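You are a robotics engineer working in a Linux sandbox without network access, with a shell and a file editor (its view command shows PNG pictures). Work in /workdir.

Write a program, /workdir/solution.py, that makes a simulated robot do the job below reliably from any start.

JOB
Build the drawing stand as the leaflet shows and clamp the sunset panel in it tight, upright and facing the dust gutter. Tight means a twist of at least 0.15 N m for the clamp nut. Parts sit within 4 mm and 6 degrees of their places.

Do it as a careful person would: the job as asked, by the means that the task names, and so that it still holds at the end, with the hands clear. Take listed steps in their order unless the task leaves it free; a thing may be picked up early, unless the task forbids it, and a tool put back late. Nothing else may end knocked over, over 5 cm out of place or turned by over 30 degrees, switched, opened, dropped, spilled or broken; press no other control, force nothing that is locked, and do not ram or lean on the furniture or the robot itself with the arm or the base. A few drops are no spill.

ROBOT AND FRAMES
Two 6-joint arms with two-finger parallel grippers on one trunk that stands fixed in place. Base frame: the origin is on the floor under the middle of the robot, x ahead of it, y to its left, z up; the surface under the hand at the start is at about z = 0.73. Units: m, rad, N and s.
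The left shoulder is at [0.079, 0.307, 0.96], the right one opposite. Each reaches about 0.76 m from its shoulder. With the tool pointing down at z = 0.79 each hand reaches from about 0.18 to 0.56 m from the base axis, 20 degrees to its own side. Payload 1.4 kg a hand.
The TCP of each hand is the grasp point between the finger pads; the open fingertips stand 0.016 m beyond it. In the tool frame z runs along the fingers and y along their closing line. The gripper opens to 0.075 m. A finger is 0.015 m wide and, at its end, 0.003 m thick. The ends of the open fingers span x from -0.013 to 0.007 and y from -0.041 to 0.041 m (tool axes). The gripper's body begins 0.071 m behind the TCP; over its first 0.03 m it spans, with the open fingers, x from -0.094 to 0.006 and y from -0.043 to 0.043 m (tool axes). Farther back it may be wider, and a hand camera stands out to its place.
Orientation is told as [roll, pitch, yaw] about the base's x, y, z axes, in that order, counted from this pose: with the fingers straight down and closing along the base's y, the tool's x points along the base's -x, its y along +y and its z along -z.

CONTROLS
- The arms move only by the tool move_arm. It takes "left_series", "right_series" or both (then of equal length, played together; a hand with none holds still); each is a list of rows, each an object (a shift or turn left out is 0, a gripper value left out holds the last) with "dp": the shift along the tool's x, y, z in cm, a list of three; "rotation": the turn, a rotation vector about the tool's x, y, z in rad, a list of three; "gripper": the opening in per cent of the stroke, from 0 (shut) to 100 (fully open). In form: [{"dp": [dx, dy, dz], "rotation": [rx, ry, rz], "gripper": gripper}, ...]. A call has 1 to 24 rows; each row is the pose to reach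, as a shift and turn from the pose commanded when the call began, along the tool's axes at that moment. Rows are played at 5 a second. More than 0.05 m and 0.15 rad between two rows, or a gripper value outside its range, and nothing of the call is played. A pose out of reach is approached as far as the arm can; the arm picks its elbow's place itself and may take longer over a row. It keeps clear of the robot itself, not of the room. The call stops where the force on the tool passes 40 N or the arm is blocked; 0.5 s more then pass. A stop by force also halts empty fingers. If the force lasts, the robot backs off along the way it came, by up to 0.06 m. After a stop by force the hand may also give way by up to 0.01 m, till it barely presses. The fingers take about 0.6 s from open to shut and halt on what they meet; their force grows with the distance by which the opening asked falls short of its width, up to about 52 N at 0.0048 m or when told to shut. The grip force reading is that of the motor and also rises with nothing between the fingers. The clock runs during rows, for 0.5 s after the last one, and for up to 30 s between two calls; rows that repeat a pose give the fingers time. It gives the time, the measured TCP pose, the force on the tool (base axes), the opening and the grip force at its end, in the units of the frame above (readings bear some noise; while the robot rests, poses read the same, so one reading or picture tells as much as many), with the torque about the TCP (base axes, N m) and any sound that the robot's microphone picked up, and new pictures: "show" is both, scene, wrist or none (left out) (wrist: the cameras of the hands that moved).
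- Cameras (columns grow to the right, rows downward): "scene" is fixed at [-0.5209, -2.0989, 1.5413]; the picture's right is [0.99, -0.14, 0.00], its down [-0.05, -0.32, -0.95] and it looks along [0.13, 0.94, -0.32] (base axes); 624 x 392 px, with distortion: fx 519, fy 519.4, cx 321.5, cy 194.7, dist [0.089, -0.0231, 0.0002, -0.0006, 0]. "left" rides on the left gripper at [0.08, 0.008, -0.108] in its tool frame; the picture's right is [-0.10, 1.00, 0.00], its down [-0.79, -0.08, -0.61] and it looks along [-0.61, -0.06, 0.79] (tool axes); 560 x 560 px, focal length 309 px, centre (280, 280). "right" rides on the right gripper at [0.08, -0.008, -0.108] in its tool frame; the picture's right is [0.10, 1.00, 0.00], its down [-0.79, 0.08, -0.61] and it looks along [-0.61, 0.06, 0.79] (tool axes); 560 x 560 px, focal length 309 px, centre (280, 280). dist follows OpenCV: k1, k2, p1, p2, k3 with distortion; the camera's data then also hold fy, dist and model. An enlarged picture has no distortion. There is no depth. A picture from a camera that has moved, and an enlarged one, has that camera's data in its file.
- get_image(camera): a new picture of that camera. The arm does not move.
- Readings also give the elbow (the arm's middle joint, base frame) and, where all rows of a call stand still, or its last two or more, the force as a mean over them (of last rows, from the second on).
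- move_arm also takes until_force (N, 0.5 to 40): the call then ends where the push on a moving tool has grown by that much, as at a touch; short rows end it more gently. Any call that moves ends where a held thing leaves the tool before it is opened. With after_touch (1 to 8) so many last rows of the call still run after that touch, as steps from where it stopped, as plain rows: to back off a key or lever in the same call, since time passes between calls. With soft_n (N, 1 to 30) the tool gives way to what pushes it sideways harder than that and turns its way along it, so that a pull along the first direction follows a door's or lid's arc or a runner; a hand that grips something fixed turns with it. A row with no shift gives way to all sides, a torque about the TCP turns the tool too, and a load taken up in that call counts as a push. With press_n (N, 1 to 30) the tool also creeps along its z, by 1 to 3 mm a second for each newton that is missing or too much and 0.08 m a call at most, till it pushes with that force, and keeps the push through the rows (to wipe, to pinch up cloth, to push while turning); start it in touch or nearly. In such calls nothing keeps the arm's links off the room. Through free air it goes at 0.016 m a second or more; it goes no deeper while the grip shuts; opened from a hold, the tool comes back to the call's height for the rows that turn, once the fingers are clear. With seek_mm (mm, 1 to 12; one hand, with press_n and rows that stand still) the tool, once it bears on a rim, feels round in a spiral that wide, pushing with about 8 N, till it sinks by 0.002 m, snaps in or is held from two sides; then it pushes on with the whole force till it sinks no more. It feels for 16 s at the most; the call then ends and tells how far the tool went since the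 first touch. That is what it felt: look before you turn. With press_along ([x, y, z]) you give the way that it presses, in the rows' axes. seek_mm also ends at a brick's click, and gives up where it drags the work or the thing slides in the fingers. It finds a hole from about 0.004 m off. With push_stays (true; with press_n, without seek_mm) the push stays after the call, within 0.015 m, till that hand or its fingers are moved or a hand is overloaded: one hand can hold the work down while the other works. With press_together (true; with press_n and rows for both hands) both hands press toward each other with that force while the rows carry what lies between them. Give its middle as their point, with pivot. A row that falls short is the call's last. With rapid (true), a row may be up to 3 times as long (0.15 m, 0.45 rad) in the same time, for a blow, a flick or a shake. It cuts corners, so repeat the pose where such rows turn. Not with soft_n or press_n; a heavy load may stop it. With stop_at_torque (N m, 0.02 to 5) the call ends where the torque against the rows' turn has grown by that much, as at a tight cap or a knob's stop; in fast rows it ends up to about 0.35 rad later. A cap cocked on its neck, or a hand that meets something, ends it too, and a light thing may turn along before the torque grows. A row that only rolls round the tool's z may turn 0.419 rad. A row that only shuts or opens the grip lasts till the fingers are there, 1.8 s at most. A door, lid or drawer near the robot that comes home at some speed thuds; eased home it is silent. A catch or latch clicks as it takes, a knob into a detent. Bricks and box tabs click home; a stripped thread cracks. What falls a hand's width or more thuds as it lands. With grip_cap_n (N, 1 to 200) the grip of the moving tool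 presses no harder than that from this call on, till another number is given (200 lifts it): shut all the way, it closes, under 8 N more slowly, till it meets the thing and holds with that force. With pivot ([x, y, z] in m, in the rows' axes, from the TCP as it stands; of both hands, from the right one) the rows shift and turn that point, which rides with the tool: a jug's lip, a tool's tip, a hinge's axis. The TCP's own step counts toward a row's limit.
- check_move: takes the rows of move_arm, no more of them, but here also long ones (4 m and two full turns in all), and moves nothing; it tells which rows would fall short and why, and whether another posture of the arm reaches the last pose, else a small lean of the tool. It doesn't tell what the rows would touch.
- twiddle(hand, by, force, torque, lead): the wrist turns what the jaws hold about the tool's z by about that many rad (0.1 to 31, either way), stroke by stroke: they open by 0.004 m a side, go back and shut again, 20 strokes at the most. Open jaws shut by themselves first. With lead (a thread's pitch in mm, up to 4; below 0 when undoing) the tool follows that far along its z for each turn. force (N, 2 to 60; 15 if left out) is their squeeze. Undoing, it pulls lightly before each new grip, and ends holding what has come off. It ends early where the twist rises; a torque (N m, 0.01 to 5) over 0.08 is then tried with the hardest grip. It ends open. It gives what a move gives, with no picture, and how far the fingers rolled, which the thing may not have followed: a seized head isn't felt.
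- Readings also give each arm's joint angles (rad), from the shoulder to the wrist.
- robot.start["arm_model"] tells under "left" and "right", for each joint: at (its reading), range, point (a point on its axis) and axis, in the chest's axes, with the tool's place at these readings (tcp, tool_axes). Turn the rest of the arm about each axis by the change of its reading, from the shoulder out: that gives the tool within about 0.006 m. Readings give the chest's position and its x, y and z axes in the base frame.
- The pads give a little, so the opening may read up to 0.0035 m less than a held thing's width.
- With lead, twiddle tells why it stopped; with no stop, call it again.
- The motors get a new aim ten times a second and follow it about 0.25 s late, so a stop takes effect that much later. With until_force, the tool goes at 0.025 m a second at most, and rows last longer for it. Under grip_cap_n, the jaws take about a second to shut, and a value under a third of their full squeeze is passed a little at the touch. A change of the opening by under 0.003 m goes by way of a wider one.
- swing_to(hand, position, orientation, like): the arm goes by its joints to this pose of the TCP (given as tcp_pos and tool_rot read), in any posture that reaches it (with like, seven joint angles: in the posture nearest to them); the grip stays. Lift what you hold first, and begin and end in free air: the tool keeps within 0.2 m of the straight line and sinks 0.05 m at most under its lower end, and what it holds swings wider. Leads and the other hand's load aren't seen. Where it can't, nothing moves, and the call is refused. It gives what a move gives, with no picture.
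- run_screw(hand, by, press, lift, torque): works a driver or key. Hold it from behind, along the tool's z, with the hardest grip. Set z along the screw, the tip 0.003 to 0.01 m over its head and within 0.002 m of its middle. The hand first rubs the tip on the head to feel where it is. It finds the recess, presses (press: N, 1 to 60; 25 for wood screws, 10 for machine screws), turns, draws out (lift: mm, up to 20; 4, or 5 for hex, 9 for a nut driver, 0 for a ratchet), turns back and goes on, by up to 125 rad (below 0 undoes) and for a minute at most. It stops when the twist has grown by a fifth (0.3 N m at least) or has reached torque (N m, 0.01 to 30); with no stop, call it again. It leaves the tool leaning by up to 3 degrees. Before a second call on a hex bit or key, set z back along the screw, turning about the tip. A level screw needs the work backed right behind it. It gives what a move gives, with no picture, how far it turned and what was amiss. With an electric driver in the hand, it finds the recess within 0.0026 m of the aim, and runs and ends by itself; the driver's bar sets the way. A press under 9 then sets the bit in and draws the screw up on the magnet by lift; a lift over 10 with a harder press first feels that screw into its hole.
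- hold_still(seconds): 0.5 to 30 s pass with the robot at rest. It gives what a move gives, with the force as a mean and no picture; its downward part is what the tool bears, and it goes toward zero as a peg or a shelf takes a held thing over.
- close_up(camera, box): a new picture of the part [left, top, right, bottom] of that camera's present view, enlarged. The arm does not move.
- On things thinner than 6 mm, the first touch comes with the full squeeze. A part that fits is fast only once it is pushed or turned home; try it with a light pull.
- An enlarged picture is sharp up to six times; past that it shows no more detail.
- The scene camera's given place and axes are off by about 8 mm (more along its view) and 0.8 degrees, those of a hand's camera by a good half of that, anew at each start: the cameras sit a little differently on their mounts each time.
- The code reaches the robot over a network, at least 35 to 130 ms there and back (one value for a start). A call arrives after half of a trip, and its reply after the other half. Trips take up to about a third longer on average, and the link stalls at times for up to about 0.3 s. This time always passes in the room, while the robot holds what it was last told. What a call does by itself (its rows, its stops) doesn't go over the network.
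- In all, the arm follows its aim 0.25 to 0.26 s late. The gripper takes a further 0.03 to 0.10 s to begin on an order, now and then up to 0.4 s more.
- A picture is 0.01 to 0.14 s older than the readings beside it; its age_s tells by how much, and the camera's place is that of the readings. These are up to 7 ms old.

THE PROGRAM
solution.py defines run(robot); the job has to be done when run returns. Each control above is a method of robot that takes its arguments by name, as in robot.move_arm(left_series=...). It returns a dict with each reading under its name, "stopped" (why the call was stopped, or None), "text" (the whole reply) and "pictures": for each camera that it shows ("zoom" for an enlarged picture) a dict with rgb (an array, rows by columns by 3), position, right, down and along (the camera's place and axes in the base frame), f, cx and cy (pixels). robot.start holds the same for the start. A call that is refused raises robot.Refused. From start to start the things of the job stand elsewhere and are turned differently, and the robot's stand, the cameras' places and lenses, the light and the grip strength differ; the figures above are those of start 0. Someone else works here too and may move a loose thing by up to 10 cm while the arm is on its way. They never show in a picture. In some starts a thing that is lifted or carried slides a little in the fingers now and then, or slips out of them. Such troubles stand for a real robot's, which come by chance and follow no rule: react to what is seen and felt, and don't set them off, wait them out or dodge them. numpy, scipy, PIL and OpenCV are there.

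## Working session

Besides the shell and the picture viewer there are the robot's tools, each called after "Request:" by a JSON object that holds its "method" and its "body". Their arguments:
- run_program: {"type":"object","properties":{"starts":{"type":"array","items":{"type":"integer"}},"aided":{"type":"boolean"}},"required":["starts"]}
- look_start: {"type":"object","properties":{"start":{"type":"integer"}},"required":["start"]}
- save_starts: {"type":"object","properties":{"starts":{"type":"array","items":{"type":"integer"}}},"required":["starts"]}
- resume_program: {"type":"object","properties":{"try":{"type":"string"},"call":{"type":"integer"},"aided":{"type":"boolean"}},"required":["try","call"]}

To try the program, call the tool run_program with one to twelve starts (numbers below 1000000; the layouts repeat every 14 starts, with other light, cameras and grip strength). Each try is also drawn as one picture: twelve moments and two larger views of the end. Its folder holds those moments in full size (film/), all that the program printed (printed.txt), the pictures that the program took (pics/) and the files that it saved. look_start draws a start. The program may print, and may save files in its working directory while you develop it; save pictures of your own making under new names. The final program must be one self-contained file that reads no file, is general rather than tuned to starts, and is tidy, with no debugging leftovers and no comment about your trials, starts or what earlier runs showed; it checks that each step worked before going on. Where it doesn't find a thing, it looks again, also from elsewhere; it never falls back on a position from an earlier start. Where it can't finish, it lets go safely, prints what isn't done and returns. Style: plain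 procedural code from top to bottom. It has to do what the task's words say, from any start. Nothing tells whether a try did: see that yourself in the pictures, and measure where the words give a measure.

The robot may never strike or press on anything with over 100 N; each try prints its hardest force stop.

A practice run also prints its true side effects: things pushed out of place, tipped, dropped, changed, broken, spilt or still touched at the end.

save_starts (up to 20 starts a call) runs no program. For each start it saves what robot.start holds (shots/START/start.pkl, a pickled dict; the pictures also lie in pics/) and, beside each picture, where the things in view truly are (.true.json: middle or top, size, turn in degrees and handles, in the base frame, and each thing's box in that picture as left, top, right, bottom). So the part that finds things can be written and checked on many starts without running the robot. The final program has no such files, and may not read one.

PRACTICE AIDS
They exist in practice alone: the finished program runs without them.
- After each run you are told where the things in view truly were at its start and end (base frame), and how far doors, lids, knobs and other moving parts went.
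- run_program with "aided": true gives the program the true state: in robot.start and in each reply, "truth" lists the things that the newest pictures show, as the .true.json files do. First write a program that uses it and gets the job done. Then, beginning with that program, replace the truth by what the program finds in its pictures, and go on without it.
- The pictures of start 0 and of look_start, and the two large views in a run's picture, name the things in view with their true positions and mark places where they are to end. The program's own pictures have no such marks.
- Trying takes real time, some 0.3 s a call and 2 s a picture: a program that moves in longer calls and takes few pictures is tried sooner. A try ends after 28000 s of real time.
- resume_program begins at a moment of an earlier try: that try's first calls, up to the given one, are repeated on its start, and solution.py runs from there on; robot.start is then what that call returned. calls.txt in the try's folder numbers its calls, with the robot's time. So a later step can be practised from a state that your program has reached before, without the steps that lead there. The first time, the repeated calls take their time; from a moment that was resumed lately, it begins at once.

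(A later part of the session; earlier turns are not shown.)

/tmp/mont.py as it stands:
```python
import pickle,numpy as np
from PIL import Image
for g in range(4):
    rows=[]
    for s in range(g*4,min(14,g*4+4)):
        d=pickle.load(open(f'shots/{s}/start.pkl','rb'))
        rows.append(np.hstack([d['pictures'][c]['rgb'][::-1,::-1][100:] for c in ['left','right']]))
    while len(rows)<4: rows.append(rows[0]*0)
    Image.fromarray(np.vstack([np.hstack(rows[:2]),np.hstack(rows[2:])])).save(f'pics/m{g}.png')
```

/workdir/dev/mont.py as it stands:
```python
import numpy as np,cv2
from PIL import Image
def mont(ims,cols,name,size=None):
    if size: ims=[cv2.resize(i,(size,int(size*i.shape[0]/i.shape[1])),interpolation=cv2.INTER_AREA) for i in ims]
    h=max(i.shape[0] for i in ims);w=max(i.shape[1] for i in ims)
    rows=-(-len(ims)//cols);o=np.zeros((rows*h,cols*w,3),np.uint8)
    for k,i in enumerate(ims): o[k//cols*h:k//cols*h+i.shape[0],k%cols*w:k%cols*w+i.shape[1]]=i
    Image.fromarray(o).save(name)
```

```bash
cd /workdir; for s in 26 27 28 34; do echo == $s; awk '/TAKE gutter/{on=1} /TAKE (rail|post|ledge)/{on=0} on' runs/044_start$s/dev.txt | grep "TAKE\|BIAS\|TRUTH\|released\|PRINT" | cut -c1-150 | sed 's/base \[.*//'; done
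```

```text
== 26
211 TAKE gutter left [   0.    -0.    23.     0.    -0.  3141.6] skew 0.15 cost 1.0 True
256 released True [ 2.3  1.1 -3.6  2.4  1.1 -3.6  2.2  0.5 -0.   2.3  0.5 -0.1]
256 TRUTH dust gutter [  0.8 -34.   13. ] yaw 0.0 tilt 0 [0.755, 0.775] 
259 BIAS [ 3.   1.1  0.5 -0.  -2.4  6.8]
285 released True [-0.3 -0.2 -3.4 -0.5 -0.2 -3.4 -0.3  0.6 -0.6 -0.5  0.6 -0.6]
285 TRUTH dust gutter [ -0.2 -35.   13. ] yaw 0.0 tilt 0 [0.755, 0.775] 
288 BIAS [ 0.2  0.6 -1.5  0.  -5.4  4.4]
321 released True [ 1.4  0.7 -2.9  1.2  0.7 -2.9  1.4  1.6 -2.2  1.2  1.6 -2.2]
321 TRUTH dust gutter [ -0.2 -34.   13. ] yaw 0.0 tilt 0 [0.755, 0.775] 
324 BIAS [-2.6  1.   0.3  0.  -3.9  7.7]
356 released True [ 1.5  0.1 -3.1  1.4  0.1 -3.1  1.5  0.5 -1.1  1.4  0.5 -1. ]
356 TRUTH dust gutter [  0.8 -35.   13. ] yaw 0.0 tilt 0 [0.755, 0.775] 
359 BIAS [ 1.7 -0.4 -0.2  0.  -0.7 -7.2]
397 released True [ 3.3  0.6 -2.7  3.3  0.6 -2.6  3.3  0.8 -2.7  3.3  0.8 -2.6]
397 TRUTH dust gutter [  0.8 -34.   13. ] yaw 0.0 tilt 0 [0.755, 0.775] 
400 BIAS [-1.2  0.6 -0.7 -0.   0.9  6.2]
434 released True [ 3.3 -1.2 -3.8  3.2 -1.2 -3.8  3.1 -0.5  4.8  3.  -0.5  4.8]
436 released True [ 3.4 -1.2 -3.9  3.2 -1.2 -3.8  3.2 -0.5  4.8  3.1 -0.5  4.8]
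439 released True [ 3.3 -1.2 -4.1  3.2 -1.2 -4.1  3.1 -0.5  5.2  3.  -0.5  5.2]
439 PRINT Trouble: the gutter did not stay in its seat
466 TAKE gutter left [-0.  0. 26.  0. -0.  0.] skew 0.00 cost 0.7 True
510 released True [ 1.3  1.1 -3.1  1.3  1.1 -3.   1.3  1.4 -2.2  1.3  1.4 -2.1]
510 TRUTH dust gutter [ -0.2 -34.   13. ] yaw 0.0 tilt 0 [0.755, 0.775] 
== 27
248 TAKE gutter left [-0.  0. 23.  0. -0.  0.] skew 0.00 cost 0.0 True
294 released True [-2.3  0.6  0.4 -2.5  0.6  0.5 -2.3  1.3  0.8 -2.5  1.3  0.9]
294 TRUTH dust gutter [ -0.2 -34.   13. ] yaw 0.0 tilt 0 [0.755, 0.775] 
297 BIAS [ 0.9  0.8 -0.8  0.  -4.5  0.5]
328 released True [-0.2 -0.2  1.1 -0.2 -0.2  0.9 -0.2  0.4  1.  -0.2  0.4  0.8]
328 TRUTH dust gutter [  0.8 -35.   13. ] yaw 0.0 tilt 0 [0.755, 0.775] 
331 BIAS [-0.7  0.1 -0.1 -0.   4.6 -3.1]
370 released True [-10.2   1.1   0.5 -10.6   1.1   0.4 -10.2   3.5   0.1 -10.6   3.5  -0. ]
372 released True [-1.9 -0.1  1.  -1.9 -0.1  0.7 -1.9  0.1  1.1 -1.9  0.1  0.8]
372 TRUTH dust gutter [ -0.2 -35.   13. ] yaw 0.0 tilt 0 [0.755, 0.775] 
375 BIAS [-3.  -0.2 -0.  -0.   4.2  5. ]
397 released True [-0.7 -0.2 -0.1 -0.9 -0.2  0.1 -0.7  0.6  0.7 -0.9  0.6  0.9]
397 TRUTH dust gutter [ -0.2 -35.   13. ] yaw 0.0 tilt 0 [0.755, 0.775] 
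400 BIAS [ 1.9 -0.1  0.2 -0.   1.3 -5.2]
433 released True [-0.7 -0.1  1.  -0.8 -0.1  0.8 -0.7  0.6  1.  -0.8  0.6  0.8]
433 TRUTH dust gutter [  0.8 -34.   13. ] yaw 0.0 tilt 0 [0.755, 0.775] 
436 BIAS [-0.1  0.4  0.4 -0.   5.4 -4. ]
474 released True [-0.   0.4 -0.1 -0.   0.4  0.1 -0.   0.4  0.8 -0.   0.4  1. ]
474 TRUTH dust gutter [  0.8 -35.   13. ] yaw 0.0 tilt 0 [0.755, 0.775] 
== 28
158 TAKE gutter left [-0.  0. 23.  0. -0.  0.] skew 0.00 cost 0.1 True
196 released True [ 1.8 -0.8 -3.4  1.7 -0.8 -3.5  1.8 -0.  -1.3  1.6 -0.  -1.4]
196 TRUTH dust gutter [ -0. -36.  13.] yaw 180.0 tilt 0 [0.755, 0.775] 
199 BIAS [ 2.5 -0.4  1.4 -0.  -5.7  6. ]
233 released True [ 2.5 -0.6 -4.2  2.4 -0.6 -4.2  2.5 -0.   0.2  2.4 -0.   0.2]
233 TRUTH dust gutter [ -0. -36.  13.] yaw 180.0 tilt 0 [0.755, 0.775] 
236 BIAS [-2.   0.5 -0.4  0.   3.   4.1]
263 released True [ 0.1 -1.3 -3.1  0.1 -1.3 -3.1  0.1 -1.7 -0.9  0.1 -1.7 -0.9]
263 TRUTH dust gutter [ -1. -36.  13.] yaw 180.0 tilt 0 [0.755, 0.775] 
266 BIAS [ 2.8  0.4  1.2 -0.   3.7  0. ]
302 released True [ 1.  -0.5 -2.9  0.9 -0.5 -2.9  1.   0.  -1.7  0.9  0.  -1.7]
302 TRUTH dust gutter [ -1. -36.  13.] yaw 180.0 tilt 0 [0.755, 0.775] 
305 BIAS [-0.9  1.  -1.1  0.  -3.  -0.6]
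326 released True [ 0.8 -0.5 -2.9  0.7 -0.5 -2.9  0.8 -0.  -1.5  0.7 -0.  -1.5]
326 TRUTH dust gutter [ -1. -36.  13.] yaw 180.0 tilt 0 [0.755, 0.775] 
329 BIAS [ 2.   0.3  1.1 -0.   2.  -5.8]
364 released True [ 2.8 -0.4 -3.8  2.7 -0.4 -3.8  2.7  0.1 -0.3  2.6  0.1 -0.2]
364 TRUTH dust gutter [ -0. -36.  13.] yaw 180.0 tilt 0 [0.755, 0.775] 
== 34
26 TAKE gutter left [-0.  0. 23.  0. -0.  0.] skew 0.00 cost 21.6 [320. 180. 730.]
161 TAKE gutter left [   0.    -0.    23.     0.    -0.  3141.6] skew 0.00 cost 0.0 True
200 released True [ 0.8 -1.6 -4.1  0.6 -1.6 -3.9  0.8 -0.2 -1.8  0.6 -0.2 -1.7]
200 TRUTH dust gutter [ -0.4 -36.   13. ] yaw 0.0 tilt 0 [0.755, 0.775] 
203 BIAS [-1.9 -0.3 -0.6  0.  -5.4  4.5]
237 released True [-1.9  0.1  0.1 -2.   0.1  0.1 -1.9  0.5  1.8 -2.   0.5  1.8]
237 TRUTH dust gutter [  0.6 -34.   13. ] yaw 0.0 tilt 0 [0.755, 0.775] 
240 BIAS [ 2.9  0.8 -0.6 -0.  -0.5 -7.5]
269 released True [-2.3 -1.1  0.2 -2.3 -1.1  0.2 -2.3 -1.   2.  -2.3 -1.   2. ]
269 TRUTH dust gutter [  0.6 -36.   13. ] yaw 0.0 tilt 0 [0.755, 0.775] 
272 BIAS [-1.5 -1.3 -1.1 -0.   0.8  5.4]
304 released True [ 1.8 -0.5 -4.1  1.6 -0.5 -3.9  1.8  0.8 -1.8  1.6  0.8 -1.6]
304 TRUTH dust gutter [  0.6 -35.   13. ] yaw 0.0 tilt 0 [0.755, 0.775] 
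307 BIAS [-0.2  0.1 -0.9 -0.  -4.7 -1.9]
334 released True [-1.9 -1.3  0.6 -2.  -1.3  0.6 -1.9 -0.8  1.6 -2.  -0.8  1.6]
334 TRUTH dust gutter [  0.6 -36.   13. ] yaw 0.0 tilt 0 [0.755, 0.775] 
337 BIAS [ 0.6 -0.2  0.9 -0.  -3.7  5.1]
359 released True [ 1.  -1.  -4.3  0.9 -1.  -4.2  1.  -0.1 -1.3  0.9 -0.1 -1.1]
359 TRUTH dust gutter [ -0.4 -36.   13. ] yaw 0.0 tilt 0 [0.755, 0.775] 
```

```bash
cd /workdir; for s in 26 27 28 34; do echo == $s; awk '/TAKE panel/{on=1} on' runs/044_start$s/dev.txt | grep "TAKE\|BIAS\|TRUTH\|released\|PRINT\|lowered\|stuck\|home" | cut -c1-120 | sed 's/base \[.*//; s/  */ /g'; done
```

```text
== 26
562 TAKE panel right [ 86.6 0. 59.6 0. 959.9 0. ] skew 0.50 cost 2.2 True
582 BIAS [ 0. -0. 0. -0. 0. 0.]
587 lowered [ 0.6 1.2 11.6 0.6 1.2 11.7]
596 home [-0.1 0.8 -0.4 -0. 0.8 -0.4 -0.1 0.2 -1.1 -0.1 0.2 -1.1]
596 TRUTH sunset panel [-0.2 23. 98. ] yaw 1.0 tilt 0 [0.768, 0.932] 
598 BIAS [ 0.7 0.1 0.4 0. -0. 3.3]
602 lowered [ 1.4 1.2 10.6 1.4 1.2 10.6]
611 home [ 3. -0.4 -0.9 2.9 -0.4 -0.9 3. 1.1 -1.6 2.9 1.1 -1.6]
611 TRUTH sunset panel [ 1.7 21. 98. ] yaw 1.0 tilt 1 [0.768, 0.932] 
613 BIAS [-0.8 -1.2 0.6 0. -0. 8.3]
617 lowered [ 1. 0.4 10.1 1. 0.4 10.1]
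624 home [2.6 0.5 1.1 2.6 0.5 1.1 2.6 0.8 1.5 2.6 0.8 1.5]
624 TRUTH sunset panel [ 0.7 21. 98. ] yaw 0.0 tilt 1 [0.768, 0.932] 
630 lowered [2.1 0.7 9.8 2.1 0.7 9.8]
638 home [ 0.4 0.4 1.7 0.5 0.4 1.7 0.4 -0.5 1.3 0.4 -0.5 1.3]
642 released True [1.6 0.4 0.9 1.6 0.4 0.9 1.6 0.7 1.3 1.6 0.7 1.2]
642 TRUTH sunset panel [ 1.8 22. 98. ] yaw 0.0 tilt 0 [0.768, 0.931] 
== 27
506 TAKE panel left [ -90.6 0. 72.8 0. -1309. 0. ] skew 0.40 cost 2.0 True
524 BIAS [ 0. 0. 0. -0. -0. -0.]
536 lowered [ 2.6 2.3 16.8 2.7 2.3 16.9]
538 stuck [ 3.4 3.7 17.7 3.5 3.7 17.8]
545 lowered [ 2.4 0.8 16.2 2.5 0.8 16.4]
547 stuck [ 3. 3. 17.5 3. 3. 17.7]
563 lowered [ 0.1 -0.4 15.6 0.2 -0.4 15.7]
565 stuck [ 1.2 1.5 16.4 1.2 1.5 16.5]
574 lowered [-3.7 -2.1 8.9 -3.7 -2.1 8.9]
582 home [-1.8 -1.8 0.9 -1.8 -1.8 0.8 -1.8 -1.7 2.3 -1.8 -1.7 2.3]
586 home [-1.2 -0.5 1.1 -1.2 -0.5 1.1 -1.2 0.3 -0.6 -1.2 0.3 -0.6]
586 TRUTH sunset panel [-1.2 23.1 98. ] yaw 0.0 tilt 0 [0.768, 0.931] 
588 BIAS [ 0.4 1. 0.6 -0. 0. -5.2]
595 lowered [ 2.2 2.7 15.8 2.3 2.7 15.9]
597 stuck [ 3.8 3.5 18.1 3.9 3.5 18.2]
604 lowered [ 1.7 1. 17.2 1.8 1. 17.4]
606 stuck [ 2.1 3.4 18. 2.2 3.4 18.2]
618 lowered [ 3. 3.6 17.3 3. 3.6 17.4]
620 stuck [ 4.4 4.7 15.9 4.5 4.7 16.1]
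630 lowered [-0.2 1.9 15.7 -0.2 1.9 15.8]
632 stuck [ 3. 2.6 15.3 3. 2.6 15.3]
649 lowered [ 1.5 3.3 17.1 1.6 3.3 17.3]
651 stuck [ 2.2 5.2 18. 2.2 5.2 18.3]
670 lowered [ 1.9 2.1 17.1 2. 2.1 17.2]
672 stuck [ 1.7 4.4 18.2 1.7 4.4 18.3]
680 lowered [ 1.9 1.8 17.6 2.1 1.8 17.8]
682 stuck [ 2. 4.7 16.9 2.1 4.7 17.1]
684 PRINT Trouble: the panel does not go into its seat
706 BIAS [-0. 0. 0. -0. -0. -0.]
722 lowered [ 3.2 1.7 16.4 3.3 1.7 16.6]
724 stuck [ 3.8 3.4 17.8 3.9 3.4 17.9]
732 lowered [ 2.1 1.7 17.3 2.2 1.7 17.5]
734 stuck [ 2.2 3.8 17.8 2.3 3.8 17.9]
742 lowered [ 1.8 0.8 16.9 1.8 0.8 17.1]
744 stuck [ 2.2 2.5 18.1 2.3 2.5 18.2]
759 lowered [-3.5 -2.4 6.8 -3.5 -2.4 6.7]
767 home [-1.5 -1.8 2.3 -1.5 -1.8 2.3 -1.5 -2.4 3.8 -1.5 -2.4 3.7]
771 home [ 1. -2.4 2.5 1. -2.4 2.4 1. -2.3 2.8 1. -2.3 2.8]
775 home [ 2.1 -0.3 2.3 2.2 -0.3 2.3 2.1 -2.2 3. 2.2 -2.2 3. ]
803 lowered [-2.7 -1.6 8.2 -2.7 -1.6 8.2]
810 home [-0.5 -1.2 -0.7 -0.5 -1.2 -0.7 -0.5 -1.1 -1.5 -0.5 -1.1 -1.5]
810 TRUTH sunset panel [-0.2 23. 98. ] yaw 0.0 tilt 1 [0.768, 0.932] 
812 BIAS [ -0.9 0.9 -0.5 0. -0. -10.4]
827 lowered [ 0.2 2.2 12.9 0.3 2.2 12.9]
835 home [-0.1 -0.8 -1.2 -0.1 -0.8 -1.2 -0.1 -0.7 -1.9 -0.1 -0.7 -1.9]
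835 TRUTH sunset panel [ 0.8 22. 98. ] yaw 0.0 tilt 0 [0.768, 0.932] 
837 BIAS [-0.5 -0.1 0.1 0. 0. -2.5]
848 lowered [-1.6 -0.5 8.4 -1.6 -0.5 8.3]
 slide_home(w, thing, slanted)
 File "solution.py", line 1901, in slide_home
== 28
394 TAKE panel right [ 86.9 0. 59. 0. 1047.2 0. ] skew 0.50 cost 2.2 True
411 BIAS [ 0. -0. 0. -0. 0. -0.]
424 lowered [-0. -0.1 11. -0. -0.1 11. ]
431 home [-0.3 0.7 13.8 -0.3 0.7 13.7 -0.4 -0.6 10.6 -0.3 -0.6 10.5]
435 home [ 0. 2.6 12.7 0. 2.6 12.6 -0. 1.4 11.9 0. 1.4 11.8]
439 home [-0.5 0.6 12.7 -0.5 0.6 12.8 -0.5 -0.3 11.4 -0.5 -0.3 11.4]
445 lowered [ 0.9 -0.6 11.6 1. -0.6 11.6]
452 home [-0.4 0.4 13.7 -0.4 0.4 13.6 -0.4 -0.5 12.3 -0.4 -0.5 12.2]
456 home [-0.6 2.2 12. -0.5 2.2 11.9 -0.6 1.2 10.6 -0.5 1.2 10.5]
460 home [-0.8 -0.4 13.1 -0.8 -0.4 13.1 -0.8 -1. 11.2 -0.8 -1. 11.2]
473 lowered [ 0.6 -0.4 11.5 0.5 -0.4 11.5]
481 home [-1.1 1.8 14.4 -1.1 1.8 14.4 -1.1 1.7 13.6 -1.1 1.7 13.6]
485 home [-1.6 1.8 15. -1.5 1.8 15. -1.6 1.5 13.5 -1.6 1.5 13.4]
489 home [-1.7 1.8 14.8 -1.7 1.8 14.8 -1.7 1.6 13.5 -1.7 1.6 13.4]
495 lowered [ 0.7 -0.2 13.8 0.7 -0.2 13.7]
503 home [-0.8 2.4 15.6 -0.7 2.4 15.5 -0.8 1.2 13.4 -0.7 1.2 13.4]
507 home [-0.9 1.9 14.6 -0.9 1.9 14.5 -0.9 0.8 13.9 -0.9 0.8 13.9]
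511 home [-2.1 2.2 16. -2. 2.2 15.9 -2.1 0.4 13.5 -2.1 0.4 13.5]
518 lowered [ 1.4 -0.4 12.8 1.5 -0.4 12.8]
525 home [-0.2 2.1 14.3 -0.2 2.1 14.2 -0.2 1.5 13. -0.2 1.5 13. ]
529 home [-0.8 2.7 14.1 -0.7 2.7 14.1 -0.8 1.1 13. -0.8 1.1 12.9]
533 home [-1. 3. 14.2 -0.9 3. 14.2 -1. 1.8 12.8 -0.9 1.8 12.8]
539 lowered [ 0.8 -0.8 11.3 0.8 -0.8 11.3]
546 home [-0.5 0.1 15.5 -0.5 0.1 15.5 -0.6 -1.2 13.6 -0.5 -1.2 13.5]
550 home [-0.1 -0.1 14.8 -0. -0.1 14.8 -0.1 -1.1 13.5 -0. -1.1 13.5]
554 home [-1.1 -0.5 15.3 -1. -0.5 15.3 -1.1 -1.6 13.6 -1. -1.6 13.6]
563 lowered [ 0.5 -1.1 11.6 0.5 -1.1 11.6]
570 home [-1.1 1.1 16.2 -1. 1.1 16.1 -1.1 -0.1 13.2 -1.1 -0.1 13.1]
574 home [-1. 0.9 15.7 -0.9 0.9 15.7 -1. -1.1 14. -0.9 -1.1 13.9]
578 home [-1.6 0.3 16. -1.6 0.3 15.9 -1.6 -1.4 14.2 -1.6 -1.4 14.1]
580 PRINT Trouble: the panel does not go into its seat
602 BIAS [ 0. -0. -0. 0. 0. 0.]
608 lowered [-0.4 -0.8 11.3 -0.4 -0.8 11.2]
615 home [-1.5 2.6 16.5 -1.4 2.6 16.4 -1.5 0.8 12.5 -1.5 0.8 12.5]
619 home [-2.4 3. 15.1 -2.3 3. 15. -2.4 1.1 13.1 -2.3 1.1 13.1]
623 home [-3.2 2.3 14.1 -3.1 2.3 14. -3.2 0.4 13.6 -3.1 0.4 13.6]
633 lowered [ 0.5 -0.5 12.5 0.5 -0.5 12.5]
640 home [-0.5 1.3 14.4 -0.5 1.3 14.4 -0.5 0.4 13.6 -0.5 0.4 13.5]
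644 home [-1.2 1.8 16.6 -1.2 1.8 16.6 -1.3 0.4 13.1 -1.2 0.4 13.1]
648 home [-1.4 1.3 13.3 -1.4 1.3 13.3 -1.4 0.9 13.8 -1.4 0.9 13.8]
657 lowered [ 0.2 -1.1 13.1 0.3 -1.1 13.1]
664 home [-1.4 1. 14.8 -1.3 1. 14.7 -1.4 -0. 12.8 -1.3 -0. 12.8]
668 home [-1.5 1.3 14.6 -1.5 1.3 14.5 -1.6 -0.5 13. -1.5 -0.5 12.9]
672 home [-1.9 2. 14.3 -1.9 2. 14.3 -1.9 0.8 12.6 -1.9 0.8 12.6]
678 lowered [ 0.3 -0.1 13. 0.3 -0.1 13. ]
686 home [-0.1 2.4 -0.9 -0. 2.4 -0.8 -0.2 -0.3 -0.7 -0.1 -0.3 -0.6]
686 TRUTH sunset panel [ 1. 22. 98.] yaw 0.0 tilt 0 [0.768, 0.932] 
688 BIAS [ 0.1 0.3 0.8 0. -0. -4.5]
695 lowered [ 0.3 -0.4 11.6 0.4 -0.4 11.6]
703 home [ 1.2 -0.7 1.5 1.1 -0.7 1.4 1.2 0.5 2. 1.1 0.5 1.9]
703 TRUTH sunset panel [ 2. 23. 98.] yaw 1.0 tilt 1 [0.768, 0.933] 
705 BIAS [ 0.9 -0.3 -0.1 0. -0. -10. ]
709 lowered [ 0.4 -1.8 9.7 0.4 -1.8 9.8]
718 home [-0.8 -0.7 2.6 -0.8 -0.7 2.6 -0.8 -0.6 2.7 -0.8 -0.6 2.7]
722 home [-1.8 0.2 5.5 -1.8 0.2 5.5 -1.9 -0.5 2.5 -1.8 -0.5 2.5]
726 home [-1.8 0.2 1.7 -1.8 0.2 1.7 -1.8 -0.4 1. -1.8 -0.4 1. ]
726 TRUTH sunset panel [-1. 23. 98.] yaw 0.0 tilt 1 [0.768, 0.932] 
732 lowered [ 0.8 -0.5 8.6 0.8 -0.5 8.7]
740 home [ 0.4 0.4 1.7 0.4 0.4 1.7 0.4 -0.2 1. 0.4 -0.2 1. ]
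744 released True [ 1.6 -0.3 -0.5 1.5 -0.3 -0.4 1.6 0.2 -0.7 1.5 0.2 -0.7]
744 TRUTH sunset panel [ 2. 22. 98.] yaw 0.0 tilt 0 [0.768, 0.931] 
== 34
391 TAKE panel right [ 84. 0. 61.9 0. 523.6 0. ] skew 0.35 cost 1.4 True
417 BIAS [-0. -0. 0. 0. 0. -0.]
426 lowered [-4.7 2.6 15.8 -4.7 2.6 15.8]
428 stuck [-2.6 4.9 14.3 -2.5 4.9 14.4]
438 lowered [-0.5 -2.2 13.3 -0.5 -2.2 13.3]
448 home [ 2.1 1. -1.2 2.1 1. -1.2 2.1 0.3 0.5 2.1 0.3 0.5]
448 TRUTH sunset panel [ 1.6 22. 98. ] yaw 0.0 tilt 0 [0.768, 0.933] 
450 BIAS [-0. 0. 0.7 -0. 0. 6.3]
457 lowered [ 0.5 0.9 10.1 0.4 0.9 10.1]
465 home [-1. 0.1 1.3 -1. 0.1 1.3 -1. -0.7 0.4 -1. -0.7 0.4]
465 TRUTH sunset panel [-0.4 22. 98. ] yaw 0.0 tilt 0 [0.768, 0.932] 
467 BIAS [-0.8 0.9 0.8 0. -0. 3.4]
471 lowered [-4.9 3.4 16.4 -4.9 3.4 16.5]
473 stuck [-3.5 4.1 16.5 -3.5 4.1 16.5]
479 lowered [-3.9 1.7 16.8 -3.9 1.7 16.8]
481 stuck [-3.2 3.4 16.7 -3.2 3.4 16.7]
494 lowered [ 0. -1.7 11.6 -0. -1.7 11.6]
503 home [ 0.5 -0.6 0.4 0.5 -0.6 0.4 0.5 -0.7 0.2 0.5 -0.7 0.2]
503 TRUTH sunset panel [ 0.6 21. 98. ] yaw 0.0 tilt 0 [0.768, 0.931] 
514 lowered [-3.9 1.1 15.4 -3.9 1.1 15.4]
516 stuck [-2.8 2.2 18. -2.8 2.2 18.1]
525 lowered [ 1. -1.7 10.2 0.9 -1.7 10.2]
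534 home [-1.1 -0.4 3. -1.1 -0.4 3. -1.1 -0.6 2.3 -1.1 -0.6 2.3]
538 home [-2. 0.1 2.7 -2. 0.1 2.7 -2. -0.3 2.2 -2. -0.3 2.2]
542 home [-2.1 0.2 2.7 -2.1 0.2 2.7 -2.1 -0.3 2.2 -2.1 -0.3 2.2]
554 lowered [ 1.4 -0.6 9.6 1.4 -0.6 9.6]
561 home [ 1.6 1. -0.8 1.7 1. -0.7 1.6 0.8 0.1 1.7 0.8 0.2]
565 released True [ 3.5 0.5 -1.7 3.4 0.5 -1.7 3.5 1.6 -1.8 3.4 1.6 -1.8]
565 TRUTH sunset panel [ 2.6 22. 98. ] yaw 1.0 tilt 0 [0.768, 0.931] 
```

```bash
cd /workdir; awk '$1>=421 && $1<=452' runs/044_start28/dev.txt | cut -c1-170 | sed 's/  */ /g'; echo; awk '$1>=676 && $1<=686' runs/044_start28/dev.txt | cut -c1-170| sed 's/  */ /g'
```

```text
421 mv r8 p[ 343.8 -193.2 846. ] F[ 0.9 -0.2 -2.4] M[-0.11, 0.01, 0.01] w5.6 g52 
422 LOOK r f309 base 95,82/1/92 ledge 89,85/1/66 gutter 62,68/2/130 board 97,81/1/47 post2 56,28/2/44 panel 98,84/0/70 clamp 97,88/3/35 rail 81,80/1/71
423 LOOK l f480 ledge 96,93/1/137 rail 89,83/1/47 panel 69,57/2/137 base 91,82/0/34 clamp 94,87/0/55 gutter 100,83/0/57
424 mv r24 p[ 349.9 -193.1 840.2] F[-1.7 1. 0. ] M[-0.12, -0.01, -0.02] w5.6 g52 
424 lowered [-0. -0.1 11. -0. -0.1 11. ]
425 mv r7 p[ 349.9 -193.1 841. ] F[ 0.5 0.1 -2.1] M[-0.07, -0.01, -0.01] w5.6 g52 
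426 mv r5 p[ 349.6 -192.5 838.7] F[-0.9 1. 0.8] M[-0.1, 0.0, -0.1] w5.6 g52 
426 slide [-1. -0.9 9.6 -0.9 -0.9 9.6]
427 mv r7 p[ 349.9 -193. 839.6] F[ 1.5 -0.8 -2. ] M[-0.1, 0.03, -0.01] w5.6 g52 
428 mv r5 p[ 349.6 -189.9 841.2] F[-0.4 0.4 0.9] M[0.06, 0.03, 0.06] w5.6 g52 
428 slide [ 0.5 -0.5 12.2 0.5 -0.5 12.2 0.5 -0.5 12.2 0.5 -0.5 12.2]
429 mv r5 p[ 349.1 -188.8 840.3] F[ 2. -2.4 1.5] M[-0.09, 0.01, 0.02] w5.6 g52 
429 slide [-1.4 0.2 13.9 -1.4 0.2 13.9 -1.5 -1.1 11.3 -1.4 -1.1 11.3]
430 LOOK r f309 base 91,73/0/79 ledge 62,53/1/45 gutter 70,64/3/94 board 100,84/0/35 panel 97,84/1/71 rail 81,77/2/37
431 LOOK l f517 ledge 93,88/2/129 base 100,93/0/27 panel 82,66/5/104 clamp 94,87/6/53 gutter 100,75/0/52
431 home [-0.3 0.7 13.8 -0.3 0.7 13.7 -0.4 -0.6 10.6 -0.3 -0.6 10.5]
432 mv r7 p[ 350.4 -190. 840.9] F[-0.8 0.2 -0.4] M[-0.14, 0.0, -0.03] w5.6 g52 
433 mv r5 p[ 350. -189.1 840.8] F[-0.9 0.2 2.5] M[-0.04, 0.02, 0.05] w5.6 g52 
433 slide [-0.2 0.4 13.2 -0.2 0.4 13.2 -0.2 -0.3 11.5 -0.2 -0.3 11.4]
434 LOOK r f309 ledge 87,81/2/65 base 90,88/8/76 gutter 79,75/3/94 board 92,78/0/40 panel 94,84/0/70 rail 62,48/3/32
435 LOOK l f523 ledge 90,84/1/128 panel 87,76/2/106 clamp 94,87/1/51 gutter 100,75/0/50
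435 home [ 0. 2.6 12.7 0. 2.6 12.6 -0. 1.4 11.9 0. 1.4 11.8]
436 mv r7 p[ 350.4 -189.8 841.5] F[ 0.4 -0.1 -2.5] M[-0.09, 0.04, -0.02] w5.6 g52 
437 mv r5 p[ 348.9 -189.3 840.1] F[-0.8 0.3 2.3] M[0.0, -0.01, 0.05] w5.6 g52 
437 slide [-0.6 2. 13. -0.6 2. 13. -0.6 0.9 11.7 -0.6 0.9 11.7]
438 LOOK r f309 base 92,84/4/82 ledge 94,86/6/51 gutter 81,76/0/95 board 89,59/0/38 panel 97,84/1/71 !rail 47,41/0/36
439 LOOK l f517 ledge 92,88/1/129 rail 56,52/1/25 base 100,85/1/18 panel 84,70/3/105 clamp 94,87/0/52 gutter 100,75/1/52
439 home [-0.5 0.6 12.7 -0.5 0.6 12.8 -0.5 -0.3 11.4 -0.5 -0.3 11.4]
440 mv r7 p[ 349.3 -189.7 840.9] F[-0.5 -0.3 -1.6] M[-0.13, -0.01, 0.04] w5.6 g52 
441 mv r8 p[ 348.5 -189.6 849.4] F[ 2.6 -1. -3. ] M[-0.17, -0.01, 0.04] w5.6 g52 
442 mv r14 p[ 344. -194. 846.8] F[ 0.2 -1.1 -2.7] M[-0.13, -0.02, 0.03] w5.6 g51 
443 LOOK r f309 base 94,82/2/94 ledge 66,61/1/68 gutter 58,66/2/131 board 100,83/1/44 post2 59,28/4/44 panel 98,84/0/72 rail 91,86/1/71
444 LOOK l f480 ledge 92,88/1/142 rail 86,76/3/50 panel 66,57/3/136 base 100,94/0/32 clamp 94,87/2/55 gutter 100,83/1/57
445 mv r24 p[ 350.8 -194.1 841. ] F[-1.8 1. 0.6] M[-0.17, 0.0, -0.01] w5.6 g52 
445 lowered [ 0.9 -0.6 11.6 1. -0.6 11.6]
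446 mv r7 p[ 351.1 -194.1 841.9] F[-1.1 1.4 0.2] M[-0.16, -0.03, 0.01] w5.6 g52 
447 mv r5 p[ 350.3 -192.7 839.9] F[-2.5 0.7 2.8] M[-0.17, 0.07, 0.02] w5.6 g52 
447 slide [-0.5 -2.1 10.5 -0.5 -2.1 10.5]
448 mv r7 p[ 350.6 -192.7 840.8] F[-1. 2.3 -0.1] M[-0.1, 0.02, 0.0] w5.6 g52 
449 mv r5 p[ 349.7 -189. 842.4] F[-1.3 0.5 0.6] M[0.07, -0.01, 0.04] w5.6 g52 
449 slide [ 0.2 -1.9 13.2 0.2 -1.9 13.2 0.2 -1.9 13.1 0.2 -1.9 13.1]
450 mv r5 p[ 349.2 -188.9 840.4] F[-0.6 -0.1 2.6] M[-0.05, 0.0, 0.02] w5.6 g52 
450 slide [-0.6 -1.3 13.1 -0.5 -1.3 13. -0.6 -2.5 11.1 -0.6 -2.5 11.1]
451 LOOK r f309 ledge 93,86/4/47 base 93,89/9/76 gutter 77,72/2/93 board 97,80/0/40 panel 97,84/0/72 rail 60,40/0/33
452 LOOK l f518 ledge 89,83/1/128 base 100,85/0/19 panel 87,74/4/105 clamp 94,87/3/51 gutter 100,75/0/52
452 home [-0.4 0.4 13.7 -0.4 0.4 13.6 -0.4 -0.5 12.3 -0.4 -0.5 12.2]

676 LOOK r f309 base 97,92/2/90 ledge 78,76/2/56 gutter 74,72/0/129 board 100,84/0/50 post2 80,50/3/47 panel 98,84/1/73 clamp 90,83/0/32 rail 81,81/1/69 block 100,84/0/25
677 LOOK l f463 ledge 96,93/0/135 panel 75,86/4/130 base 86,73/1/30 clamp 90,81/0/43 gutter 66,66/3/51
678 mv r24 p[ 348.7 -193.7 840.2] F[-0.5 0.2 1.3] M[-0.05, -0.07, 0.01] w5.6 g52 
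678 lowered [ 0.3 -0.1 13. 0.3 -0.1 13. ]
679 mv r7 p[ 349.1 -193.2 840.5] F[-0.5 -0.1 -0.9] M[-0.12, -0.01, -0.05] w5.6 g52 
680 mv r5 p[ 348.8 -192.3 835.3] F[-0.1 0.3 -0.8] M[-0.09, 0.01, 0.01] w5.6 g52 
680 slide [0. 0.3 8.1 0. 0.3 8.1]
681 mv r5 p[ 348.7 -192.1 830.3] F[-0.4 0.7 -0.3] M[-0.04, -0.01, -0.05] w5.6 g52 
681 slide [-0.1 0.4 3.2 -0.1 0.4 3.2]
682 mv r5 p[ 349. -192.1 825.5] F[-1.9 2. 0.5] M[-0.04, -0.06, 0.01] w5.6 g52 
682 slide [-0.2 0.5 -1.6 -0.2 0.5 -1.6]
683 mv r7 p[ 349. -191.4 825.9] F[ 1.5 -0.2 -3.7] M[-0.1, 0.01, -0.01] w5.6 g52 
684 mv r5 p[ 348.9 -188. 825.9] F[-0.1 -0.9 -0.4] M[0.08, -0.01, 0.03] w5.6 g52 
684 slide [-0.8 0.5 -1.6 -0.7 0.5 -1.7 -0.8 0.4 -1. -0.7 0.4 -1. ]
685 LOOK r f309 base 98,87/0/72 ledge 81,78/2/66 gutter 65,71/1/129 post2 61,61/2/31 board 100,81/0/34 panel 96,77/15/57
686 LOOK l f525 ledge 99,95/0/131 rail 95,92/3/103 base 100,93/0/27 panel 79,78/2/97 clamp 92,85/1/41 gutter 100,66/5/51
686 home [-0.1 2.4 -0.9 -0. 2.4 -0.8 -0.2 -0.3 -0.7 -0.1 -0.3 -0.6]
686 TRUTH sunset panel [ 1. 22. 98.] yaw 0.0 tilt 0 [0.768, 0.932] base [0.327, -0.1, 0.752] -90.0
```

```bash
cd /workdir; for s in 27 34 26; do echo == $s; awk '/TAKE panel/{on=1} on' runs/044_start$s/dev.txt | grep -B1 lowered | grep -v "^--" | paste - - | sed 's/  */ /g' | cut -c1-150 | head -12; done; python dev/ov.py 044_start28 430 431 -c 2 -s 800
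```

```text
== 27
536 mv l24 p[346.8 -10.9 864.7] F[-2.4 1.9 2.5] M[0.15, -0.06, 0.0] w5.6 g50 	536 lowered [ 2.6 2.3 16.8 2.7 2.3 16.9]
545 mv l24 p[344.9 -10.5 863.9] F[-1.6 1.5 4.4] M[0.14, 0.09, 0.0] w5.6 g50 	545 lowered [ 2.4 0.8 16.2 2.5 0.8 16.4]
563 mv l24 p[343.8 -9.1 864.1] F[-2.8 1.9 5.1] M[0.17, 0.01, 0.06] w5.6 g50 	563 lowered [ 0.1 -0.4 15.6 0.2 -0.4 15.7]
574 mv l24 p[344. -7.1 857.8] F[ 0.4 -0.1 -4.2] M[0.06, -0.02, 0.05] w5.6 g50 	574 lowered [-3.7 -2.1 8.9 -3.7 -2.1 8.9]
595 mv l24 p[347.1 -10.5 864.8] F[-2.4 0.4 2.5] M[0.13, -0.04, 0.01] w5.6 g50 	595 lowered [ 2.2 2.7 15.8 2.3 2.7 15.9]
604 mv l24 p[344.8 -9.2 864.2] F[-1.6 2.4 3.2] M[0.14, -0.03, -0.02] w5.6 g50 	604 lowered [ 1.7 1. 17.2 1.8 1. 17.4]
618 mv l24 p[346.5 -10.5 864.2] F[-2. 0.4 5.3] M[0.11, -0.01, 0.04] w5.6 g50 	618 lowered [ 3. 3.6 17.3 3. 3.6 17.4]
630 mv l24 p[345.9 -8.6 864.8] F[-1.3 1. 1.3] M[0.14, 0.02, 0.08] w5.6 g50 	630 lowered [-0.2 1.9 15.7 -0.2 1.9 15.8]
649 mv l24 p[347.3 -8.4 864.3] F[-1.2 1.3 4.4] M[0.1, 0.0, 0.07] w5.6 g50 	649 lowered [ 1.5 3.3 17.1 1.6 3.3 17.3]
670 mv l24 p[346.6 -8.5 863.9] F[0.2 1.3 3.9] M[0.16, 0.05, -0.04] w5.6 g50 	670 lowered [ 1.9 2.1 17.1 2. 2.1 17.2]
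680 mv l24 p[346. -8.4 863.5] F[-0.9 0.9 6. ] M[0.12, 0.03, -0.04] w5.6 g50 	680 lowered [ 1.9 1.8 17.6 2.1 1.8 17.8]
722 mv l24 p[345.5 -11.2 864.1] F[ 1.2 -0.4 2.5] M[0.14, 0.04, -0.06] w5.6 g50 	722 lowered [ 3.2 1.7 16.4 3.3 1.7 16.6]
== 34
426 mv r24 p[ 313.7 -183.2 843.6] F[-1.1 -1.9 6.8] M[-0.28, 0.04, -0.03] w5.4 g56 	426 lowered [-4.7 2.6 15.8 -4.7 2.6 15.8]
438 mv r24 p[ 307.9 -186.4 843.7] F[ 0.8 -2.2 4.6] M[-0.34, 0.05, -0.05] w5.4 g56 	438 lowered [-0.5 -2.2 13.3 -0.5 -2.2 13.3]
457 mv r24 p[ 311.4 -186.9 838.4] F[-1.6 -0.5 -0.9] M[-0.09, -0.03, 0.02] w5.4 g56 	457 lowered [ 0.5 0.9 10.1 0.4 0.9 10.1]
471 mv r24 p[ 313.6 -183.9 843.5] F[ 1.1 -2.5 5.9] M[-0.28, 0.04, 0.04] w5.4 g56 	471 lowered [-4.9 3.4 16.4 -4.9 3.4 16.5]
479 mv r24 p[ 312.1 -185.1 843.1] F[-1.7 -2.4 6.1] M[-0.26, -0.01, 0.01] w5.4 g56 	479 lowered [-3.9 1.7 16.8 -3.9 1.7 16.8]
494 mv r24 p[ 309.1 -187.2 839.1] F[-1.2 -0.5 -1.1] M[-0.03, -0.07, 0.0] w5.4 g56 	494 lowered [ 0. -1.7 11.6 -0. -1.7 11.6]
514 mv r24 p[ 311.6 -185.2 843.3] F[-1.4 0.6 3.2] M[-0.09, -0.05, 0.03] w5.4 g56 	514 lowered [-3.9 1.1 15.4 -3.9 1.1 15.4]
525 mv r24 p[ 309. -187.6 837.1] F[-2.2 0.1 -1.3] M[-0.05, -0.07, -0.01] w5.4 g56 	525 lowered [ 1. -1.7 10.2 0.9 -1.7 10.2]
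554 mv r24 p[ 308.9 -187.2 839.3] F[-2.2 0.1 -0.1] M[-0.08, -0.03, 0.0] w5.4 g57 	554 lowered [ 1.4 -0.6 9.6 1.4 -0.6 9.6]
== 26
587 mv r24 p[ 341.8 -186. 831.3] F[-2.8 0.5 -0.2] M[-0.06, -0.04, -0.06] w5.5 g53 	587 lowered [ 0.6 1.2 11.6 0.6 1.2 11.7]
602 mv r24 p[ 340.9 -187.8 830. ] F[-2.9 1.6 -0.3] M[-0.03, -0.01, 0.0] w5.5 g53 	602 lowered [ 1.4 1.2 10.6 1.4 1.2 10.6]
617 mv r24 p[ 340.3 -186.2 829.6] F[-0.5 0.8 -0.5] M[-0.08, -0.04, 0.02] w5.5 g54 	617 lowered [ 1. 0.4 10.1 1. 0.4 10.1]
630 mv r24 p[ 340.5 -187.4 828.2] F[-2.4 1.9 0.4] M[-0.13, -0.02, 0.01] w5.5 g53 	630 lowered [2.1 0.7 9.8 2.1 0.7 9.8]
```

View /workdir/tmp/a.png

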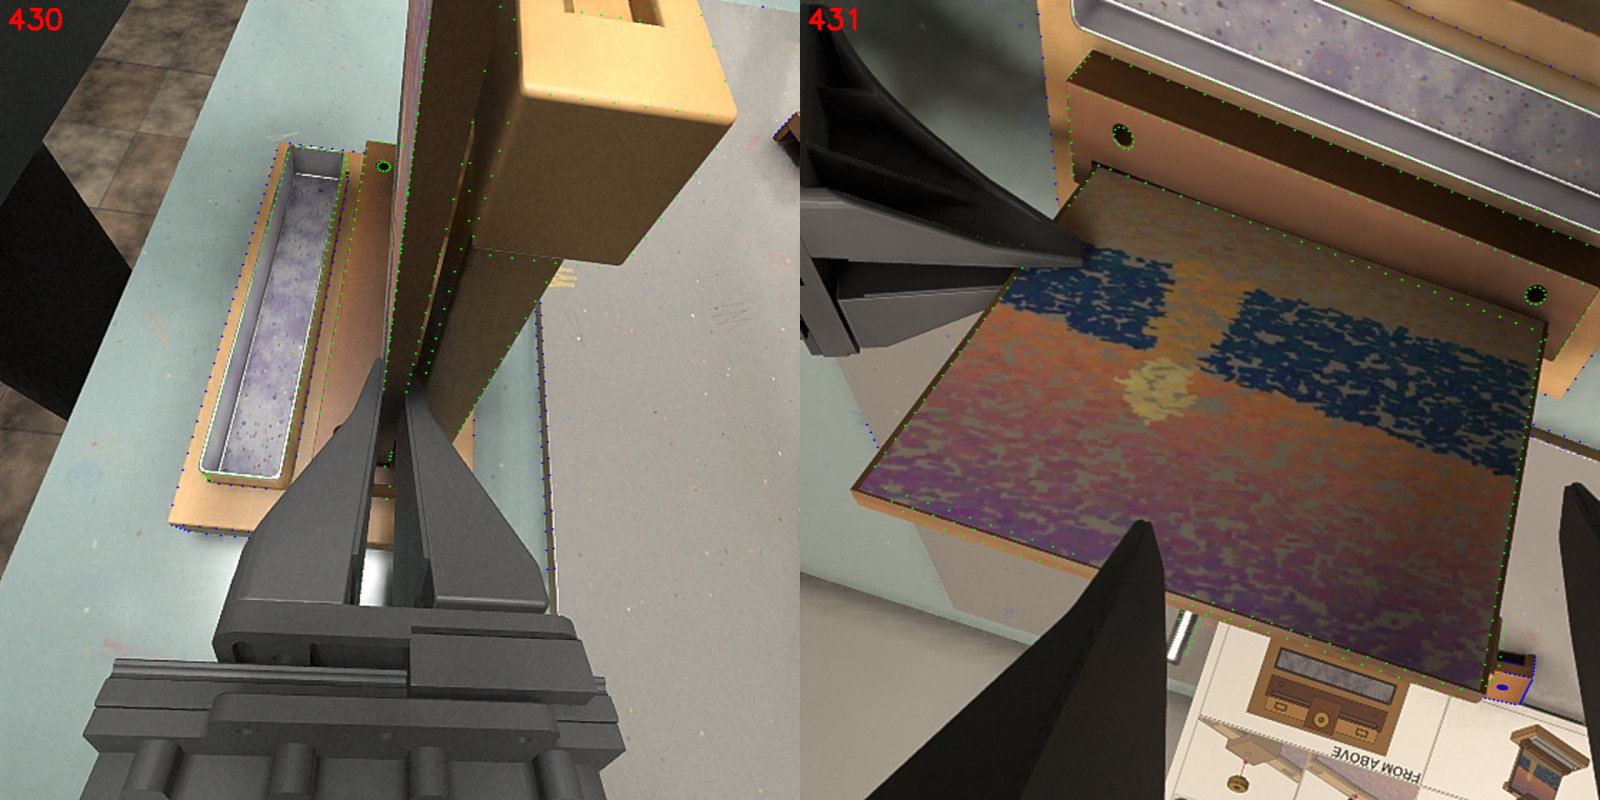

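```bash
cd /workdir; cat dev/ov.py; cat dev/common.py | head -40; python - <<'EOF'
import sys;sys.path.insert(0,'dev')
sys.argv=['x']
import cv2,numpy as np
im=cv2.imread('tmp/a.png')
cs=[im[130:230,1040:1140],im[280:380,1490:1590],im[440:540,830:930],im[630:730,1430:1530]]
cv2.imwrite('tmp/b.png',np.hstack([cv2.resize(c,None,fx=4,fy=4,interpolation=cv2.INTER_CUBIC) for c in cs]))
EOF
```

```text
# ov.py RUN n1 n2 ... [-c cols] [-s size] [-raw]: overlays of pictures
from common import *
from PIL import Image
exec(open('/workdir/dev/harness.py').read().split('def overlay')[1].split('def dump')[0].join(['def overlay','']))
def load(run,n,after=True):
    d=glob.glob('/workdir/runs/%s*'%run)[0]
    b,a,h,p=pickle.load(open(d+'/ov/%03d.pkl'%n,'rb'));w=SimpleNamespace(**pickle.loads(a if after else b))
    for t in w.things.values(): t.shape=SHAPES[t.name]
    w.robot=SimpleNamespace(start={'pictures':{k:dict(f=309,cx=280,cy=280,rgb=np.zeros((560,560,3))) for k in('left','right')}})
    fs=[f for f in glob.glob(d+'/pics/*.json') if np.allclose(json.load(open(f)).get('position',0),p['position'],atol=2e-4) and abs(json.load(open(f))['f']-p['f'])<.2]
    p['rgb']=np.array(Image.open([f for f in sorted(fs) if np.array(Image.open(f.replace('.json','.png')).convert('RGB'))[::40,::40].sum()==p.get('sum')][0].replace('.json','.png')).convert('RGB'))
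    return w,new_view(w,w.hands[h=='right'],p)
if __name__=='__main__':
    a=sys.argv[2:];o={'-c':2,'-s':800}
    raw='-raw' in a
    if raw:a.remove('-raw')
    for k in o:
        if k in a: i=a.index(k);o[k]=int(a[i+1]);del a[i:i+2]
    ims=[]
    for n in a:
        w,v=load(sys.argv[1],int(n));im=cv2.resize(v.picture['rgb'],None,fx=2,fy=2,interpolation=cv2.INTER_CUBIC) if raw else overlay(w,v)
        cv2.putText(im,n,(10,40),0,1.3,(255,0,0),3);ims.append(im)
    mont(ims,o['-c'],'/workdir/tmp/a.png',o['-s'])
import glob,pickle,sys,time,json,copy
import numpy as np
np.set_printoptions(precision=2,suppress=True,linewidth=170)
for f in sorted(glob.glob('/workdir/src/[pq][0-9]*.py')): exec(compile(open(f).read(),f,'exec'))
from mont import mont
def true_pose(t):
    n=t['name'];c=np.array(t['centre']);yaw=np.radians(t['yaw'])
    if n=='stand post': return frame(c)@turn(Z,yaw)@turn(X,PI/2)
    T=frame(c)@turn(Z,yaw)@shift(z=-t['size'][2]/2)
    if n=='drawing board': T=T@shift(y=-.245);T[2,3]=.73
    return T
NAMES={'stand base':'base','head rail':'rail','grooved ledge':'ledge','dust gutter':'gutter','sunset panel':'panel','panel clamp':'clamp','clamp nut':'nut','slotted block':'block','drawing board':'board'}
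def truth_poses(truth):
    out={};k=1
    for t in truth:
        if t['name']=='stand post': out['post %d'%k]=true_pose(t);k+=1
        elif t['name'] in NAMES: out[NAMES[t['name']]]=true_pose(t)
    P=out['panel'].copy()
    P[2,3]=.739;out.setdefault('block',P@shift(y=-.002));P=P.copy();P[2,3]=.73;out.setdefault('board',P@shift(-.2,.023-.245))
    return out
def survey(s):
    return pickle.load(open(glob.glob('/workdir/runs/01[01]_start%d/log.pkl'%s)[0],'rb'))
def overlay(w,view,z=2,things=None,box=None):
    im=cv2.resize(view.picture['rgb'],None,fx=z,fy=z,interpolation=cv2.INTER_CUBIC)
    for t in things or known(w):
        T=as_seen(w,view.hand,t)[0];P,A=visible_edges(view,t.shape,T,sight_blockers(w,view.hand,t))
        for a in project(view,apply(T,P)): cv2.circle(im,tuple((((a+.5)*z-.5)*16).astype(int)),14,(0,0,255),-1,cv2.LINE_AA,4)
    if box is not None: im=im[max(0,box[1]*z):box[3]*z,max(0,box[0]*z):box[2]*z]
    return im
def ck(run,tag):
    d,start,n=pickle.load(open(glob.glob('/workdir/runs/%s*'%run)[0]+'/ck_%s.pkl'%tag,'rb'));w=SimpleNamespace(**pickle.loads(d));w.robot=SimpleNamespace(start=start)
    if run<'042': old(w)
    for t in w.things.values(): t.shape=SHAPES[t.name]
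    return w
def old(w):
    d=np.mean([TRIM@h.zero-(h.root-h.shoulder@ROOT_OFFSET)[:3,3] for h in w.hands],0)*[1,1,0]
    for h in w.hands: h.root=frame(d-TRIM@h.zero)@h.root
    for t in w.things.values(): t.grips_tried=[];t.seat=None
    for t in known(w):
        if t.carrier is None: t.pose=frame(d)@t.pose
```

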